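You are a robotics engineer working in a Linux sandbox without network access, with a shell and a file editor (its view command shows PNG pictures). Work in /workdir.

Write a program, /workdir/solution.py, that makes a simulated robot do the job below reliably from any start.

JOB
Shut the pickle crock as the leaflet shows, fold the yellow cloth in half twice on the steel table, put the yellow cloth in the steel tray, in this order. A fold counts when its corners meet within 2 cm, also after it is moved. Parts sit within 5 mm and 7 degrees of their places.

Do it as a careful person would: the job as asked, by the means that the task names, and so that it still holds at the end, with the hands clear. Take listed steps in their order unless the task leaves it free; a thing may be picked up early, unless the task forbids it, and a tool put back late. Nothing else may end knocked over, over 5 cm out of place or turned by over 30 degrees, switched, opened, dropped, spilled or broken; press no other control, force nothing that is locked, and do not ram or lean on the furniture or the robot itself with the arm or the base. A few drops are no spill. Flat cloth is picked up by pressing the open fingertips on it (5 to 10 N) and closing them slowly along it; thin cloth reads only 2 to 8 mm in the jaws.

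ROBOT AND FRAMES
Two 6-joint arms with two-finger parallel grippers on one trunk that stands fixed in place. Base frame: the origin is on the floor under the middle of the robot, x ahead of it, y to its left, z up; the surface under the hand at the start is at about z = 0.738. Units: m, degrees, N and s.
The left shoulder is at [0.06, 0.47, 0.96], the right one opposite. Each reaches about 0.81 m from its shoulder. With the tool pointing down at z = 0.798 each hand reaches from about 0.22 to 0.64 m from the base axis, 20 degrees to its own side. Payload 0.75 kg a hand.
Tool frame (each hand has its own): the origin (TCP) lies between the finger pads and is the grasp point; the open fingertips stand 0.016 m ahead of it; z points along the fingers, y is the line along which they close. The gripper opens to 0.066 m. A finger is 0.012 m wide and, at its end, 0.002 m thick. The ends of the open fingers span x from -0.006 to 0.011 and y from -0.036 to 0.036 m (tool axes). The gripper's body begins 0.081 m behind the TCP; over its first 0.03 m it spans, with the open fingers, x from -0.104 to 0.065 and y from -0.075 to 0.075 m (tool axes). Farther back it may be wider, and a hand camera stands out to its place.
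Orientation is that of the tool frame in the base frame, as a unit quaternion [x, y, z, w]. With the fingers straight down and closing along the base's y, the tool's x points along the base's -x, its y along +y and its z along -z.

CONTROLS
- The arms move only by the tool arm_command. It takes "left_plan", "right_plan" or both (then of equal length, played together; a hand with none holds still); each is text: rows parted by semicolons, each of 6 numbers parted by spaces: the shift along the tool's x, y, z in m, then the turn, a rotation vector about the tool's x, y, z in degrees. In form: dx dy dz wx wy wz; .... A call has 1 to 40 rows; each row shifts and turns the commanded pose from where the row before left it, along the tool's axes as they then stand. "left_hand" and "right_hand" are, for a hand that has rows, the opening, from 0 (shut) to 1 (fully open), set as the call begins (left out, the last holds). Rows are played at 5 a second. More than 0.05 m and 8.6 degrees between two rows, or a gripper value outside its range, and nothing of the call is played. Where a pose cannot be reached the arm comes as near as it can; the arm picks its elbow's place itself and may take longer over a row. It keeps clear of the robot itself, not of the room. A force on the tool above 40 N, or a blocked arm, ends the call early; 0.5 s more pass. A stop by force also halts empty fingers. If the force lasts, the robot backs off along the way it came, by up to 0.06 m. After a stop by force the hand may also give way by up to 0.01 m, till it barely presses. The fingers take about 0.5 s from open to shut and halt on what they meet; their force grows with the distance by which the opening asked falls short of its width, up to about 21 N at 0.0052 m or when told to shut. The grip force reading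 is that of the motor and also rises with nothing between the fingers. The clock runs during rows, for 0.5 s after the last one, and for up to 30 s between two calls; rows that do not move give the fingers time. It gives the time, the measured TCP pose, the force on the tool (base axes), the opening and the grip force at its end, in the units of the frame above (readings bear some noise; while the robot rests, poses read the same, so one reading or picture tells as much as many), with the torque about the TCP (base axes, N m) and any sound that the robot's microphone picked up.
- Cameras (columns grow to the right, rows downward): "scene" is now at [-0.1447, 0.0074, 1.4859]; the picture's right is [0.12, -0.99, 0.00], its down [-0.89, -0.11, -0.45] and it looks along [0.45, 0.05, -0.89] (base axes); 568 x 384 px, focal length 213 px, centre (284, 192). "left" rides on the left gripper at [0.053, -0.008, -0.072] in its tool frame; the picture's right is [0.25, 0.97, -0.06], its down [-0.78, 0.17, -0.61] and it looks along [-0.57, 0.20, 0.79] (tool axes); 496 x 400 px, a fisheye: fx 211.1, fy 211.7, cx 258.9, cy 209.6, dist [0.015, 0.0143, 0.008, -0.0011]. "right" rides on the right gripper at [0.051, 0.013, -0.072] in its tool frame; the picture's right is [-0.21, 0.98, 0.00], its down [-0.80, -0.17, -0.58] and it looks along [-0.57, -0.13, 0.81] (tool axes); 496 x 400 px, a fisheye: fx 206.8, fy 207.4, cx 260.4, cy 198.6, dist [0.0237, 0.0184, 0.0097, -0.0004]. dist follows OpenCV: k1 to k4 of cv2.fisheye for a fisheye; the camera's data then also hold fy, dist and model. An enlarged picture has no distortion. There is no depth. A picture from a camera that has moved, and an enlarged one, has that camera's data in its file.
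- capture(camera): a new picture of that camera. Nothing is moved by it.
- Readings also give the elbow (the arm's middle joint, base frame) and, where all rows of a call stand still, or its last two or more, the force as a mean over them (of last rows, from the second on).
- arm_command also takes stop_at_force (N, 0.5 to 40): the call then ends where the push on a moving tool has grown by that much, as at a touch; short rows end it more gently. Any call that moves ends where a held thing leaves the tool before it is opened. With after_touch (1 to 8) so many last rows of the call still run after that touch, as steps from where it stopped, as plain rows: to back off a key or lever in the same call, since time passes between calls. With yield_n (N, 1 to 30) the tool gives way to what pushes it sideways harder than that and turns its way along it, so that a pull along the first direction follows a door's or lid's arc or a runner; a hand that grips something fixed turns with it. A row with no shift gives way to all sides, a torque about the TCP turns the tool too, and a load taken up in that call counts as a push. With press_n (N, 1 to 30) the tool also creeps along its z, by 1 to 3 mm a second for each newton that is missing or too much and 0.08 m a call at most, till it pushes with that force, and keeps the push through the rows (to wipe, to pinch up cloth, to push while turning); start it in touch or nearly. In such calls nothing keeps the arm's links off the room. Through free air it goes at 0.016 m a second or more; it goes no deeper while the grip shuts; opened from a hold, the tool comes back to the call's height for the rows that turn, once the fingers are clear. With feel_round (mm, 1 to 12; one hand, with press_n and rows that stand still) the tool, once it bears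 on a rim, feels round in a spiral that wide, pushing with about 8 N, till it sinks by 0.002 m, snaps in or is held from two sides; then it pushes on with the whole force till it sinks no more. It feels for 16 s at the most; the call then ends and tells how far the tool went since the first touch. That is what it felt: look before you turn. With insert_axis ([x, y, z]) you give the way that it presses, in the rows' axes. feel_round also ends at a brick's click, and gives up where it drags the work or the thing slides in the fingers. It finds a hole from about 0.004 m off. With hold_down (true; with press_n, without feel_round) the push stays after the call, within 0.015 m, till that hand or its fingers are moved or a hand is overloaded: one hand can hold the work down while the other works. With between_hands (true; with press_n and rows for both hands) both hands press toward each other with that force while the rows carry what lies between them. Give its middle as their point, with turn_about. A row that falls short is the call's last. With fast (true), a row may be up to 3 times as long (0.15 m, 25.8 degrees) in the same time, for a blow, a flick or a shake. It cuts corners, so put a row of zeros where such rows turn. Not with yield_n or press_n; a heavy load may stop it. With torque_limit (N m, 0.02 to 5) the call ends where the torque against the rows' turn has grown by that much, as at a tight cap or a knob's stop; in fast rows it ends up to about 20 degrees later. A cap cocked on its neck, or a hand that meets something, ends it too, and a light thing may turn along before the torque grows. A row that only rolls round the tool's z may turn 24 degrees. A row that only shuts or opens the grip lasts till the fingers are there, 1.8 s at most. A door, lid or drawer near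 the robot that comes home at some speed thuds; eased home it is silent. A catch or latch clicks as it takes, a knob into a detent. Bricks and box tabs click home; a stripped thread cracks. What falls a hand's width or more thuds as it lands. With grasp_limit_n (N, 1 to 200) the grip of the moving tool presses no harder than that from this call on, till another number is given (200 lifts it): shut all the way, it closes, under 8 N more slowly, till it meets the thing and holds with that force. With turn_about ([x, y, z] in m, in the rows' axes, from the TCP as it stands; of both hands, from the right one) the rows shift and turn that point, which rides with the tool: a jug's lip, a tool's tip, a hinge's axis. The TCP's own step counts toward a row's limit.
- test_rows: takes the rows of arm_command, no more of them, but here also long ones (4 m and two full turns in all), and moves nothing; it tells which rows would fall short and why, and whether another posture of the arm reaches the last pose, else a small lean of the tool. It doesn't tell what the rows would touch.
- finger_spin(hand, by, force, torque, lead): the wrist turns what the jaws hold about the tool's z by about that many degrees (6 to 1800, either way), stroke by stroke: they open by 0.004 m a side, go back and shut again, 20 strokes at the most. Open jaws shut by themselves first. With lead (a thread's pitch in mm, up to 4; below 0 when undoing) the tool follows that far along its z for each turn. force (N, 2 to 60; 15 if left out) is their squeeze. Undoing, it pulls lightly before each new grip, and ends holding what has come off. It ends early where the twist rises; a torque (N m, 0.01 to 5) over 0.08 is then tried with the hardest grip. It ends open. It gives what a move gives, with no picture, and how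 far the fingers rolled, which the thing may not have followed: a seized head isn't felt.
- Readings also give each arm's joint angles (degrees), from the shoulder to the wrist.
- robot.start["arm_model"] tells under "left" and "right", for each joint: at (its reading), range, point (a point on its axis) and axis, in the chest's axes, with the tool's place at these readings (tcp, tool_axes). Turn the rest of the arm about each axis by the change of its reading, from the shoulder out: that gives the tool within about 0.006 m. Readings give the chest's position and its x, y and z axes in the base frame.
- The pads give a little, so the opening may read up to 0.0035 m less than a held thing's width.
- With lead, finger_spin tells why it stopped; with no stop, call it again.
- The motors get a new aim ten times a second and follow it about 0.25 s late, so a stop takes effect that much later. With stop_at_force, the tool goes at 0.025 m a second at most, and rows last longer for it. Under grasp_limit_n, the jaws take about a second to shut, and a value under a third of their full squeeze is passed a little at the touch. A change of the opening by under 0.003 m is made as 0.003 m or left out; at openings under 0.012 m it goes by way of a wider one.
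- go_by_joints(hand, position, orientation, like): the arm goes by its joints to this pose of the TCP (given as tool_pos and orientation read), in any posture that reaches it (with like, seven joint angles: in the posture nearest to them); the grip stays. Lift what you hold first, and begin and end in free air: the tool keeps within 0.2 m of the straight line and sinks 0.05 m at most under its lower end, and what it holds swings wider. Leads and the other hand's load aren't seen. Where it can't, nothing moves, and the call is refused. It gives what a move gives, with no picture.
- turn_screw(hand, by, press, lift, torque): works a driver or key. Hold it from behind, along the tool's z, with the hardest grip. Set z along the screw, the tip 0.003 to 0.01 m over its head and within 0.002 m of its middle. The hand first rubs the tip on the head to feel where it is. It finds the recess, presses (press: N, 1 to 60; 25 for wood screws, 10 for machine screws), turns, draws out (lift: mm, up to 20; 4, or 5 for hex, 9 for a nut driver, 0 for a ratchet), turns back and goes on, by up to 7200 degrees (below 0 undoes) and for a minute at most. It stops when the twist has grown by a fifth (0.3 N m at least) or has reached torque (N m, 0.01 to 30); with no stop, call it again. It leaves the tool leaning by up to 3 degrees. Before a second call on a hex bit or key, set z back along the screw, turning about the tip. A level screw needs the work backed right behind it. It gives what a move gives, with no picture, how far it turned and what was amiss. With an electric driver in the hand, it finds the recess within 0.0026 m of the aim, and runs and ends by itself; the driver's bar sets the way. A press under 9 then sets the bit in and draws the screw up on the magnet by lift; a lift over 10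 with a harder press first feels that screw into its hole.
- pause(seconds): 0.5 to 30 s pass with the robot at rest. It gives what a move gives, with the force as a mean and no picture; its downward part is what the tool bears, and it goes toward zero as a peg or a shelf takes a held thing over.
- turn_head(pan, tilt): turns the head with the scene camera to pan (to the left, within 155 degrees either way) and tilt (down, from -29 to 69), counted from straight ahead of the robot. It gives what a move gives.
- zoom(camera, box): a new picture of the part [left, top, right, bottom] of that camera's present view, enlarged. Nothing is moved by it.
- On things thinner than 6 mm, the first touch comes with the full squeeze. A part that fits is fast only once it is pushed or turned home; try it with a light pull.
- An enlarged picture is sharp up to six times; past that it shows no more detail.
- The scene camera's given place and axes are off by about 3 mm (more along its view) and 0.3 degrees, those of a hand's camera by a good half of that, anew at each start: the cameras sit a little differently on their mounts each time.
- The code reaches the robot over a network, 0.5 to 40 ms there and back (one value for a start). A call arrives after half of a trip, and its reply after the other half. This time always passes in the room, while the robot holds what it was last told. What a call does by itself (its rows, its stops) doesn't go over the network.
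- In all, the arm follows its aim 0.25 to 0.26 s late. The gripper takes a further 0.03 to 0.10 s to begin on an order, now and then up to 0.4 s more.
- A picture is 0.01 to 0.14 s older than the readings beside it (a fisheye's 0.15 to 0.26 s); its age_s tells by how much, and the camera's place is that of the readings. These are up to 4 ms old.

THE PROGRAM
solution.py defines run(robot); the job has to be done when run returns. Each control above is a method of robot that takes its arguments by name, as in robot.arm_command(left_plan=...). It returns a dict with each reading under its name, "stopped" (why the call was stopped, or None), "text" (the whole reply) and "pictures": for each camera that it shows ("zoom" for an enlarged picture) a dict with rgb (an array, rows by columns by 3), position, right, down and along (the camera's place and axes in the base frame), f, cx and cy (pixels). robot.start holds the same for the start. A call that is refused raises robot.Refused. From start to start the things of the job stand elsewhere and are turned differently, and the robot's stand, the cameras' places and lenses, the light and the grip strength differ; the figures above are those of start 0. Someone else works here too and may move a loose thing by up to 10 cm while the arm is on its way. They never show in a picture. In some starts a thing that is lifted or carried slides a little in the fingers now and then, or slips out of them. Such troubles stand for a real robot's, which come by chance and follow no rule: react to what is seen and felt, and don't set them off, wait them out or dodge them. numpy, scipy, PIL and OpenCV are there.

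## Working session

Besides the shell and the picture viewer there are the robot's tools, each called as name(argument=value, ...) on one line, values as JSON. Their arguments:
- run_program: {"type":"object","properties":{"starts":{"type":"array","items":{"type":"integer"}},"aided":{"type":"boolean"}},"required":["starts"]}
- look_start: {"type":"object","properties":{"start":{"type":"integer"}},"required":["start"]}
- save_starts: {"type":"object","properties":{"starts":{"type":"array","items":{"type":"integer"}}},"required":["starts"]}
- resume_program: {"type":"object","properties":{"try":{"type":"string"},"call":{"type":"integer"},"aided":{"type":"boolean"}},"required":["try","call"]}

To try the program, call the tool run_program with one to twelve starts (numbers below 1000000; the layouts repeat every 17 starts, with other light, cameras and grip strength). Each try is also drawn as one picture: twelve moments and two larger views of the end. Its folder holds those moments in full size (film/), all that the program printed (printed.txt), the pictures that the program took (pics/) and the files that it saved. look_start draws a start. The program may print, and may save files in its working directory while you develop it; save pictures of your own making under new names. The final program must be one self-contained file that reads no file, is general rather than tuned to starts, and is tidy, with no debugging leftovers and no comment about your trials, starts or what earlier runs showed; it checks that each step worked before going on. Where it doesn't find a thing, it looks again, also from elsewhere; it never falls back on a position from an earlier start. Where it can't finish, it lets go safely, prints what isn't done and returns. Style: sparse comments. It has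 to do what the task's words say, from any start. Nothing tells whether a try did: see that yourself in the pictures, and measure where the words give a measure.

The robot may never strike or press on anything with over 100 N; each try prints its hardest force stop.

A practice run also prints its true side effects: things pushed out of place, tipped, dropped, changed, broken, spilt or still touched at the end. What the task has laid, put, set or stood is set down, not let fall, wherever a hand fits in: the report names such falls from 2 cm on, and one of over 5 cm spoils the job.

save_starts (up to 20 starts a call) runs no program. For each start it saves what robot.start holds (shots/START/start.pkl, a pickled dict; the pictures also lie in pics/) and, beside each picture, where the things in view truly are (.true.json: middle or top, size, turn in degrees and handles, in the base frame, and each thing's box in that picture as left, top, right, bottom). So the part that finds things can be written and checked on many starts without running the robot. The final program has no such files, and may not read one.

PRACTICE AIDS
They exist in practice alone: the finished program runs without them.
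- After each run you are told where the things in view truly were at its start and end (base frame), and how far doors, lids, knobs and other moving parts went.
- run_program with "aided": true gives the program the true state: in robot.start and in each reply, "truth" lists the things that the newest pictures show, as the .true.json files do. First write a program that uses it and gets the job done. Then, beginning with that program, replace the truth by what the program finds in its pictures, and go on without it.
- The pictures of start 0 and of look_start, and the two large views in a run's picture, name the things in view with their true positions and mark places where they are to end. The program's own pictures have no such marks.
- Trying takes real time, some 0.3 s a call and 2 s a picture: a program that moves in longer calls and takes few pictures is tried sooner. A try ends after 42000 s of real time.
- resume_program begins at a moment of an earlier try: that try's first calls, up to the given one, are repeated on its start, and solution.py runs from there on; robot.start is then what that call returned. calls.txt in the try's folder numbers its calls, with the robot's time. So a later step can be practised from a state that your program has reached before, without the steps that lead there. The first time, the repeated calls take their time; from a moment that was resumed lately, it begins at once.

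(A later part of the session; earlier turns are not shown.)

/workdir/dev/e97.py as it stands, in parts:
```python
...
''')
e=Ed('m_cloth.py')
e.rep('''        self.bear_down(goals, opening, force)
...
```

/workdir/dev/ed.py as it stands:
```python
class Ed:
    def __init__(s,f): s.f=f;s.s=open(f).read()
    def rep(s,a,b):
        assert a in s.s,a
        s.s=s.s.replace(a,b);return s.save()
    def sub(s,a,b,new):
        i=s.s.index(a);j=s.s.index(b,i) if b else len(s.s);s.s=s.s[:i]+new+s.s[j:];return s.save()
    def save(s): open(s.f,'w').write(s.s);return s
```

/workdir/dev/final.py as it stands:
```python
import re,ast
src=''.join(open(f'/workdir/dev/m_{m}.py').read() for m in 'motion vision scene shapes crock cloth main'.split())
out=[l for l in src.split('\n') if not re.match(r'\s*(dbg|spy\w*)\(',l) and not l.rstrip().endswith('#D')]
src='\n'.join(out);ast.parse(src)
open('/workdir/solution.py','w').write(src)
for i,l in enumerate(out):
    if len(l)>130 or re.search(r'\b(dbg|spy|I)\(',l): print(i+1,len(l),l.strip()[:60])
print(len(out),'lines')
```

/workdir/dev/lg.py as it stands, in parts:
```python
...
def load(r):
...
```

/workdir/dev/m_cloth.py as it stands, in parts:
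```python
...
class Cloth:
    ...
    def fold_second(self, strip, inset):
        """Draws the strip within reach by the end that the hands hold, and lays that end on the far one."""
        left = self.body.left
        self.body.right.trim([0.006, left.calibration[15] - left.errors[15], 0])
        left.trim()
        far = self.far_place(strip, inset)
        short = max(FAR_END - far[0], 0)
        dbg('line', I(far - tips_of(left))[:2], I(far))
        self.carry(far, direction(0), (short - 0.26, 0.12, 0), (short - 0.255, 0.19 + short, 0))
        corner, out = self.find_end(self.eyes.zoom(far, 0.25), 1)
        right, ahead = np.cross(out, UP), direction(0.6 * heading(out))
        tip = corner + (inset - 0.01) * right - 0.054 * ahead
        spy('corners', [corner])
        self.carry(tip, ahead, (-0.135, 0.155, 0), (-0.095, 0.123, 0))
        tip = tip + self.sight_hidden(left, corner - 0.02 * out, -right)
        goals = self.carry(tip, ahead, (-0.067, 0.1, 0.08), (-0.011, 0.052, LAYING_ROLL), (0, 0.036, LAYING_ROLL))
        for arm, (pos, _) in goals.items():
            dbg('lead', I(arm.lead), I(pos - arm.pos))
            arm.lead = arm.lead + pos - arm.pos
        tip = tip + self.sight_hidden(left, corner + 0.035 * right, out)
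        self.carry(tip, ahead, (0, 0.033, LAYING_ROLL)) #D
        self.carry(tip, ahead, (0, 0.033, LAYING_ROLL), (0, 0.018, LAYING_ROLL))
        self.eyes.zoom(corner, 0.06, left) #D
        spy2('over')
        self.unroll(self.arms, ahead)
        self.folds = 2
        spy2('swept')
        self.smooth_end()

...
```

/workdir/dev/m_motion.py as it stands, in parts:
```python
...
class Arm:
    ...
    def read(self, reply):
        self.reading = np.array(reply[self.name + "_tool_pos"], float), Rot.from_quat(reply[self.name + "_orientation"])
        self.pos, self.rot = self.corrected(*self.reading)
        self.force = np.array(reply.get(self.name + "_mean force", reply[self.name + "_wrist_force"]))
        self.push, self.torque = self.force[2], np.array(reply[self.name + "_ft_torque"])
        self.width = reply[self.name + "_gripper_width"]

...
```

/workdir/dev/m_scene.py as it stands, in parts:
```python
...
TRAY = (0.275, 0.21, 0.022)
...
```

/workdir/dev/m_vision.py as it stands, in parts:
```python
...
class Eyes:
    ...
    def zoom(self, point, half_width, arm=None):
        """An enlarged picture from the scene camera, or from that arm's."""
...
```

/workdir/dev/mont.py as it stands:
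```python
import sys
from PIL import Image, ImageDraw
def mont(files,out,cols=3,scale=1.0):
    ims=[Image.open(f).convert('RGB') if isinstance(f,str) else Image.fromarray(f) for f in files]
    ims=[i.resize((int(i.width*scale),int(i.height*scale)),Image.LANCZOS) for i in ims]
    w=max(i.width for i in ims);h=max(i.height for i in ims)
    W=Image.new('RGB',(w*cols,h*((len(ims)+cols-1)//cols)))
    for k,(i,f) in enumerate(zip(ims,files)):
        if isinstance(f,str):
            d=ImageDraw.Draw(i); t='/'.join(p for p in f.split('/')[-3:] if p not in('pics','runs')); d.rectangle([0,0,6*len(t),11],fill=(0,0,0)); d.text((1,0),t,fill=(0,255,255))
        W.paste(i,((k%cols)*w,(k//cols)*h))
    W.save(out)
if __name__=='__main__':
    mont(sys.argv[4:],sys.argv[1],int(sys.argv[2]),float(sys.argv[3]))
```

View /workdir/v/a.png

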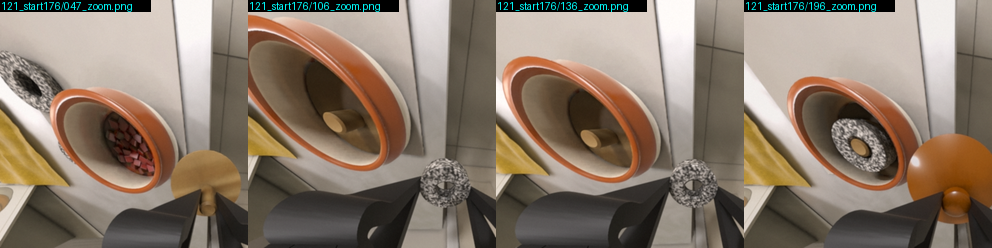

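```bash
cd /workdir/dev; cat a92.py; python a92.py 117 118 119 120
```

```text
import sys,glob,re,numpy as np
np.set_printoptions(precision=1,suppress=True,linewidth=200)
D={t:[] for t in('iron','FOLD2','slid','TRAY')}
for r in sys.argv[1:]:
  for d in sorted(glob.glob(f'/workdir/runs/{r}_start*')):
    t=re.sub(r'\[ +','[',open(d+'/dbg.txt').read())
    if not all(k in t for k in D): continue
    Cs=[]
    for tag in D:
        k=[np.array(v.split(),float) for v in re.findall(r'\[(.*?)\]',re.findall(tag+'(.*)',t)[-1])]
        if len(k[0])==3: break
        C=np.zeros((4,3));C[3,:2],C[2,:2],C[1,:2],C[:,2]=k[:4];Cs.append(C)
    else:
        for tag,C in zip(D,Cs): D[tag].append(C)
mx=lambda A:np.linalg.norm(A[:,:,None]-A[:,None],axis=-1).max((1,2))
ok=mx(np.array(D['TRAY']))<28
for tag,A in D.items():
    A=np.array(A);G=A[ok];print(tag,len(A),(mx(A)<=20).sum(),(mx(A[...,:2])<=20).sum(),*[f'C{i} {(G[:,i]-G[:,0]).mean(0)}+-{(G[:,i]-G[:,0]).std(0)}' for i in(3,1,2)])
iron 45 19 28 C3 [ 2.1 -4.7 -1.5]+-[1.5 2.6 0.6] C1 [6.5 1.5 6.9]+-[10.   4.7  3.6] C2 [-3.1 -2.8 10.3]+-[10.9  7.   3.8]
FOLD2 45 24 28 C3 [ 2.2 -4.8 -1.4]+-[1.5 2.8 0.6] C1 [6.8 2.2 5.3]+-[10.   4.5  3.1] C2 [-0.3 -0.8  9.2]+-[10.7  6.4  2.9]
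slid 45 21 28 C3 [ 1.7 -4.6 -1.6]+-[1.7 3.3 0.9] C1 [6.8 1.3 5.6]+-[9.9 4.7 3.1] C2 [-0.6 -1.3  9.2]+-[10.4  7.   2.8]
TRAY 45 26 30 C3 [ 0.9 -0.9 -1.7]+-[1.8 3.  0.5] C1 [ 6.1 -1.   5.7]+-[9.9 4.2 3. ] C2 [-0.9 -4.6  9.4]+-[10.4  7.2  3.2]
```

```bash
cd /workdir/dev; cat > a114.py <<'E'
# fold-1 mismatch (lower layer shorter = +) on the left and right, and what is left of it at the end
import sys,glob,re,numpy as np
np.set_printoptions(precision=1,suppress=True,linewidth=200)
A=[];vec=lambda s:[np.array(v.split(),float) for v in re.findall(r'\[(.*?)\]',s)]
for r in sys.argv[1:]:
  for d in sorted(glob.glob(f'/workdir/runs/{r}_start*')):
    t=open(d+'/dbg.txt').read();s=re.findall(r'state(.*) 1\n',t);f=re.findall('FOLD2(.*)',t);e=re.findall('TRAY(.*)',t)
    if not(s and e and f): continue
    k=vec(s[0]);f=vec(f[0]);e=vec(e[0]);k2=vec(s[-1])
    A.append([k[1][0],k[2][0]-k[3][0],k2[3][1]-k2[2][1],f[2][1]-f[1][1],e[2][1]-e[1][1],f[1][1],e[1][1],f[2][1],e[2][1]])
A=np.array(A);print(len(A));print(np.sort(A[:,0]));print(np.sort(A[:,1]));G=A[(abs(A[:,1])<15)&(abs(A[:,6])<25)]
print('L R Rturned Rfold2 Rtray C2f C2t C1f C1t');print(G.mean(0),G.std(0));print((np.corrcoef(G.T)[[1,3]]*100).round())
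E
python a114.py 112 113 114 115 116 117 118 119 120
```

```text
57
[ 1.  2.  2.  2.  3.  3.  3.  3.  3.  3.  3.  3.  3.  4.  4.  4.  4.  4.  4.  4.  4.  4.  4.  5.  5.  5.  5.  5.  5.  6.  6.  6.  6.  6.  6.  6.  7.  7.  7.  7.  7.  7.  7.  8.  8.  8.  8.  8.  9.
  9.  9. 10. 10. 10. 12. 14. 20.]
[-38. -21.  -1.   0.   1.   1.   1.   2.   2.   2.   2.   2.   2.   2.   2.   2.   2.   2.   3.   3.   3.   3.   3.   3.   3.   3.   3.   4.   4.   4.   4.   4.   4.   4.   4.   4.   5.   5.   5.
   5.   5.   5.   5.   5.   6.   6.   6.   6.   6.   7.   7.   7.   7.   9.  15.  15.  16.]
L R Rturned Rfold2 Rtray C2f C2t C1f C1t
[ 5.6  3.7  3.9  4.   5.8 -1.7 -6.6  2.3 -0.8] [2.7 2.  2.2 4.8 6.4 6.1 7.5 4.1 3.9]
[[ 28. 100.  88.  51.  52. -53. -43. -18.   3.]
 [  9.  51.  43. 100.  64. -74. -55.   7.  -1.]]
```

```bash
cd /workdir/dev && cat > ends_121.txt <<'E'
175 [[0.57, -0.341, 0.753], [0.567, -0.338, 0.762], [0.555, -0.354, 0.762], [0.57, -0.343, 0.751]] -2
176 [[0.664, -0.312, 0.751], [0.655, -0.302, 0.758], [0.652, -0.307, 0.763], [0.656, -0.306, 0.748]] 1
178 [[0.6, -0.266, 0.742], [0.599, -0.262, 0.753], [0.592, -0.267, 0.755], [0.6, -0.27, 0.741]] 2
179 [[0.535, -0.411, 0.745], [0.538, -0.409, 0.752], [0.532, -0.412, 0.754], [0.535, -0.413, 0.743]] -4
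180 [[0.544, -0.21, 0.746], [0.545, -0.212, 0.751], [0.539, -0.215, 0.754], [0.544, -0.211, 0.744]] 1
181 [[0.566, -0.346, 0.754], [0.565, -0.344, 0.761], [0.554, -0.357, 0.763], [0.565, -0.347, 0.753]] -15
182 [[0.538, -0.239, 0.756], [0.539, -0.232, 0.764], [0.534, -0.228, 0.764], [0.539, -0.237, 0.754]] -16
183 [[0.553, -0.354, 0.753], [0.563, -0.356, 0.765], [0.546, -0.347, 0.759], [0.558, -0.357, 0.752]] -6
184 [[0.458, -0.271, 0.74], [0.458, -0.269, 0.746], [0.451, -0.278, 0.748], [0.459, -0.272, 0.738]] 6
185 [[0.5, -0.227, 0.743], [0.5, -0.23, 0.751], [0.494, -0.228, 0.752], [0.501, -0.228, 0.741]] 5
186 [[0.599, -0.254, 0.749], [0.603, -0.256, 0.758], [0.599, -0.27, 0.762], [0.599, -0.254, 0.747]] 1
E
cat > a115.py <<'E'
# pooled end corners, brought to the aim (0.054, 0.010); success against further shifts
import sys,glob,re,os,numpy as np
np.set_printoptions(precision=1,suppress=True,linewidth=200)
AIM={119:(59,7),120:(52,8.5),121:(54,10)};exec(open('aims.txt').read() if os.path.exists('aims.txt') else '')
A=[]
for r,(ax,ay) in AIM.items():
    Cs=[]
    if os.path.exists(f'ends_{r}.txt'):
        for l in open(f'ends_{r}.txt'):
            C=np.array(eval(l[l.index('['):l.rindex(']')+1]))*1000;a=np.radians(float(l.split()[-1]));Cs.append((C-C[0])@[[np.cos(a),-np.sin(a),0],[np.sin(a),np.cos(a),0],[0,0,1]])
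    else:
      for d in sorted(glob.glob(f'/workdir/runs/{r}_start*')):
        m=re.search(r'TRAY(.*)',open(d+'/dbg.txt').read())
        if m:
            k=[np.array(v.split(),float) for v in re.findall(r'\[(.*?)\]',m.group(1))];C=np.zeros((4,3));C[3,:2],C[2,:2],C[1,:2],C[:,2]=k[:4];Cs.append(C-C[0])
    for C in Cs: C[1:3]+=[ax-54,10-ay,0];A.append(C)
A=np.array(A);mx=lambda A:np.linalg.norm(A[:,:,None]-A[:,None],axis=-1).max((1,2));G=A[mx(A)<30]
for i in(3,1,2): print(i,G[:,i].mean(0),G[:,i].std(0))
for dy in(0,2,4,6):
    row=[]
    for dx in(-2,0,2,4,6):
        B=A.copy();B[:,1:3]+=[dx,dy,0];row.append(np.mean(1/(1+np.exp((mx(B)-20)/1.5))))
    print(dy,np.array(row)*100)
E
python a115.py
```

```text
3 [ 0.4 -0.6 -1.8] [2.4 3.2 0.5]
1 [3.  1.4 6.6] [5.7 4.2 2.7]
2 [-4.5 -2.4  9.7] [5.7 8.  2.8]
0 [72.8 76.5 78.3 78.5 77.6]
2 [73.7 77.2 78.2 77.6 76.3]
4 [72.2 75.4 75.8 74.9 73.1]
6 [67.6 70.6 71.2 70.2 67.5]
```

```bash
cd /workdir/dev && python - <<'E'
from ed import Ed
Ed('m_cloth.py').rep("(inset - 0.01) * right - 0.054 * ahead","(inset - 0.011) * right - 0.052 * ahead")
E
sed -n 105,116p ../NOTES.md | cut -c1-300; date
```

```text
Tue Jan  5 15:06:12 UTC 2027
```

```bash
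cd /workdir/dev && python - <<'E'
from mont import mont
import glob,json,numpy as np,cv2
from PIL import Image
E={int(l.split()[0]):np.array(eval(l[l.index('['):l.rindex(']')+1])) for l in open('ends_121.txt')}
ims=[]
for s in(175,181,186,183):
    f=sorted(glob.glob(f'/workdir/runs/121_start{s}/pics/*zoom.png'))[-1];j=json.load(open(f[:-3]+'json'));im=np.array(Image.open(f).convert('RGB'))
    q=(E[s][0]+[-.1,-.07,0]-j['position'])@np.transpose([j[k] for k in('right','down','along')]);u=(q[:2]/q[2]*j['f']+[j['cx'],j['cy']]).astype(int)
    ims.append(cv2.resize(im[max(u[1]-140,0):u[1]+140,u[0]-150:u[0]+150],None,fx=1.7,fy=1.7,interpolation=cv2.INTER_CUBIC))
mont(ims,'/workdir/v/a.png',2)
E
```

```text
(no output)
```

View /workdir/v/a.png

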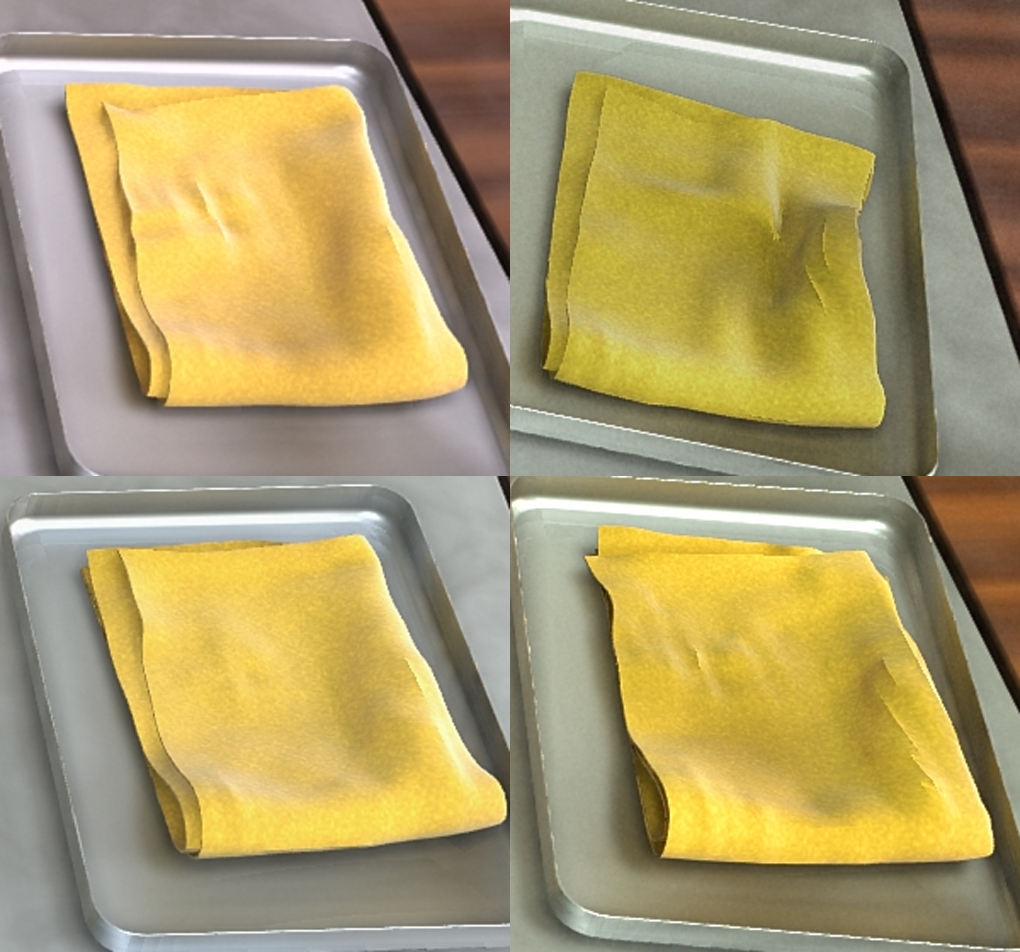

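```bash
cd /workdir/dev && cat > a116.py <<'E'
# C2,C1,C3 relative to C0 along the packet's cross axis, through the tray step
import sys,glob,re,pickle,numpy as np
np.set_printoptions(precision=1,suppress=True,linewidth=200)
def logs(d):
    L={};f=open(d+'/log.pkl','rb')
    while 1:
        try: n,name,kw,q=pickle.load(f);L[n]=(name,kw,q)
        except EOFError: return L
def C(L,n):
    for k in range(n,0,-1):
        for t in L[k][2].get('truth') or []:
            if t['name']=='yellow cloth': return np.array(t['own_corners'])*1000
if __name__=='__main__':
  A=[]
  for r in sys.argv[1:]:
    for d in sorted(glob.glob(f'/workdir/runs/{r}_start*')):
        t=open(d+'/dbg.txt').read()
        if 'TRAY' not in t or 'FOLD2' not in t: continue
        t=t[t.index('FOLD2'):];g=lambda tag:[int(v) for v in re.findall(r'(\d+) '+tag,t)]
        if len(g('pinch'))!=1: continue
        L=logs(d);p=g('pinch')[0];s=max(v for v in g('press') if v<p);e=g('TRAY')[0];w=L[p][2]['right_gripper_width']*1000
        Y=np.array([(C(L,n)-C(L,n)[0])[[2,1,3],1] for n in(s-12,s,p,e)]);A.append(np.r_[np.diff(Y,axis=0).ravel(),Y[3]-Y[0],w,Y[0,0]-Y[0,1],(C(L,p)-C(L,s))[0,1],int(r)])
  A=np.array(A);G=A[abs(A[:,9:12]).max(1)<25];print(len(A),len(G));np.save('/tmp/tr.npy',G)
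  for r in np.unique(G[:,-1]): B=G[G[:,-1]==r];print(int(r),len(B),B[:,3:12].mean(0),B[:,3:12].std(0))
  print(G.mean(0),G.std(0),sep='\n');print((np.corrcoef(G.T)[9]*100).round())
E
python a116.py 071 080 088 089 095 096 106 112 117 118 119 120
```

```text
133 132
71 11 [-0.8  0.5  0.5 -6.8 -4.3  6.5 -7.5 -3.7  7. ] [4.5 1.6 1.4 3.8 2.2 5.9 6.7 3.  6.5]
80 10 [ 0.2 -0.3  0.3 -1.7 -1.6  3.  -1.8 -2.1  2.9] [1.6 1.  0.8 1.8 2.3 2.6 2.7 2.8 2.6]
88 11 [-2.6 -1.2  0.  -4.8 -2.   4.9 -7.3 -3.   5.2] [1.8 0.9 1.  4.3 2.  3.  4.9 2.8 3.8]
89 12 [-1.6 -0.3 -0.2 -6.9 -4.2  3.6 -8.8 -4.8  3.2] [2.7 1.4 0.6 4.6 2.7 3.1 5.8 3.6 3. ]
95 8 [-3.4  0.1  0.  -2.1 -2.2  2.4 -5.2 -1.9  2.5] [4.  1.4 0.7 2.2 1.9 1.5 4.2 2.9 2.1]
96 11 [-0.4 -0.6  0.  -3.6 -2.4  2.3 -3.9 -3.1  2.1] [3.6 1.5 0.7 3.2 1.5 3.1 4.4 2.1 3.2]
106 12 [ 0.2  0.2 -0.3 -2.  -1.3  3.  -1.7 -1.2  2.6] [2.8 1.7 1.  3.5 2.6 3.2 4.7 3.6 3.8]
112 11 [-2.1 -0.5 -0.1 -3.5 -0.9  4.2 -5.7 -1.3  4.1] [4.6 1.8 0.7 3.4 1.8 3.6 6.2 2.8 3.8]
117 12 [-2.  -0.8 -0.2 -3.5 -2.2  2.3 -5.2 -3.   2.2] [3.5 2.1 0.6 3.6 2.  0.7 4.1 2.7 0.9]
118 10 [-3.1 -2.  -0.2 -3.9 -0.9  3.9 -7.1 -3.   3.7] [3.4 3.4 0.9 3.1 1.6 2.5 5.  4.2 2.5]
119 12 [ 1.2  0.7  0.  -3.8 -2.5  4.5 -2.5 -1.8  4.6] [3.1 1.2 0.6 2.4 2.3 4.9 3.7 3.1 5.2]
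120 12 [ 1.9 -0.2 -0.3 -3.6 -1.   4.2 -1.5 -1.1  3.9] [2.5 1.2 0.7 3.2 2.5 2.4 4.9 2.7 2.4]
[  0.1   0.   -0.   -0.9  -0.4  -0.1  -3.9  -2.2   3.8  -4.8  -2.5   3.7   5.3  -2.9 -22.7 101.4]
[ 0.6  0.4  0.5  3.6  1.8  0.9  3.7  2.4  3.6  5.5  3.2  3.9  1.5  6.3  8.7 16.1]
[ 10.   5.  -9.  71.  37.   0.  76.  49. -18. 100.  58. -18.  -4.  -6.  -7.  17.]
```

```bash
cd /workdir/dev; python final.py; python lint.py
```

```text
1450 lines
```

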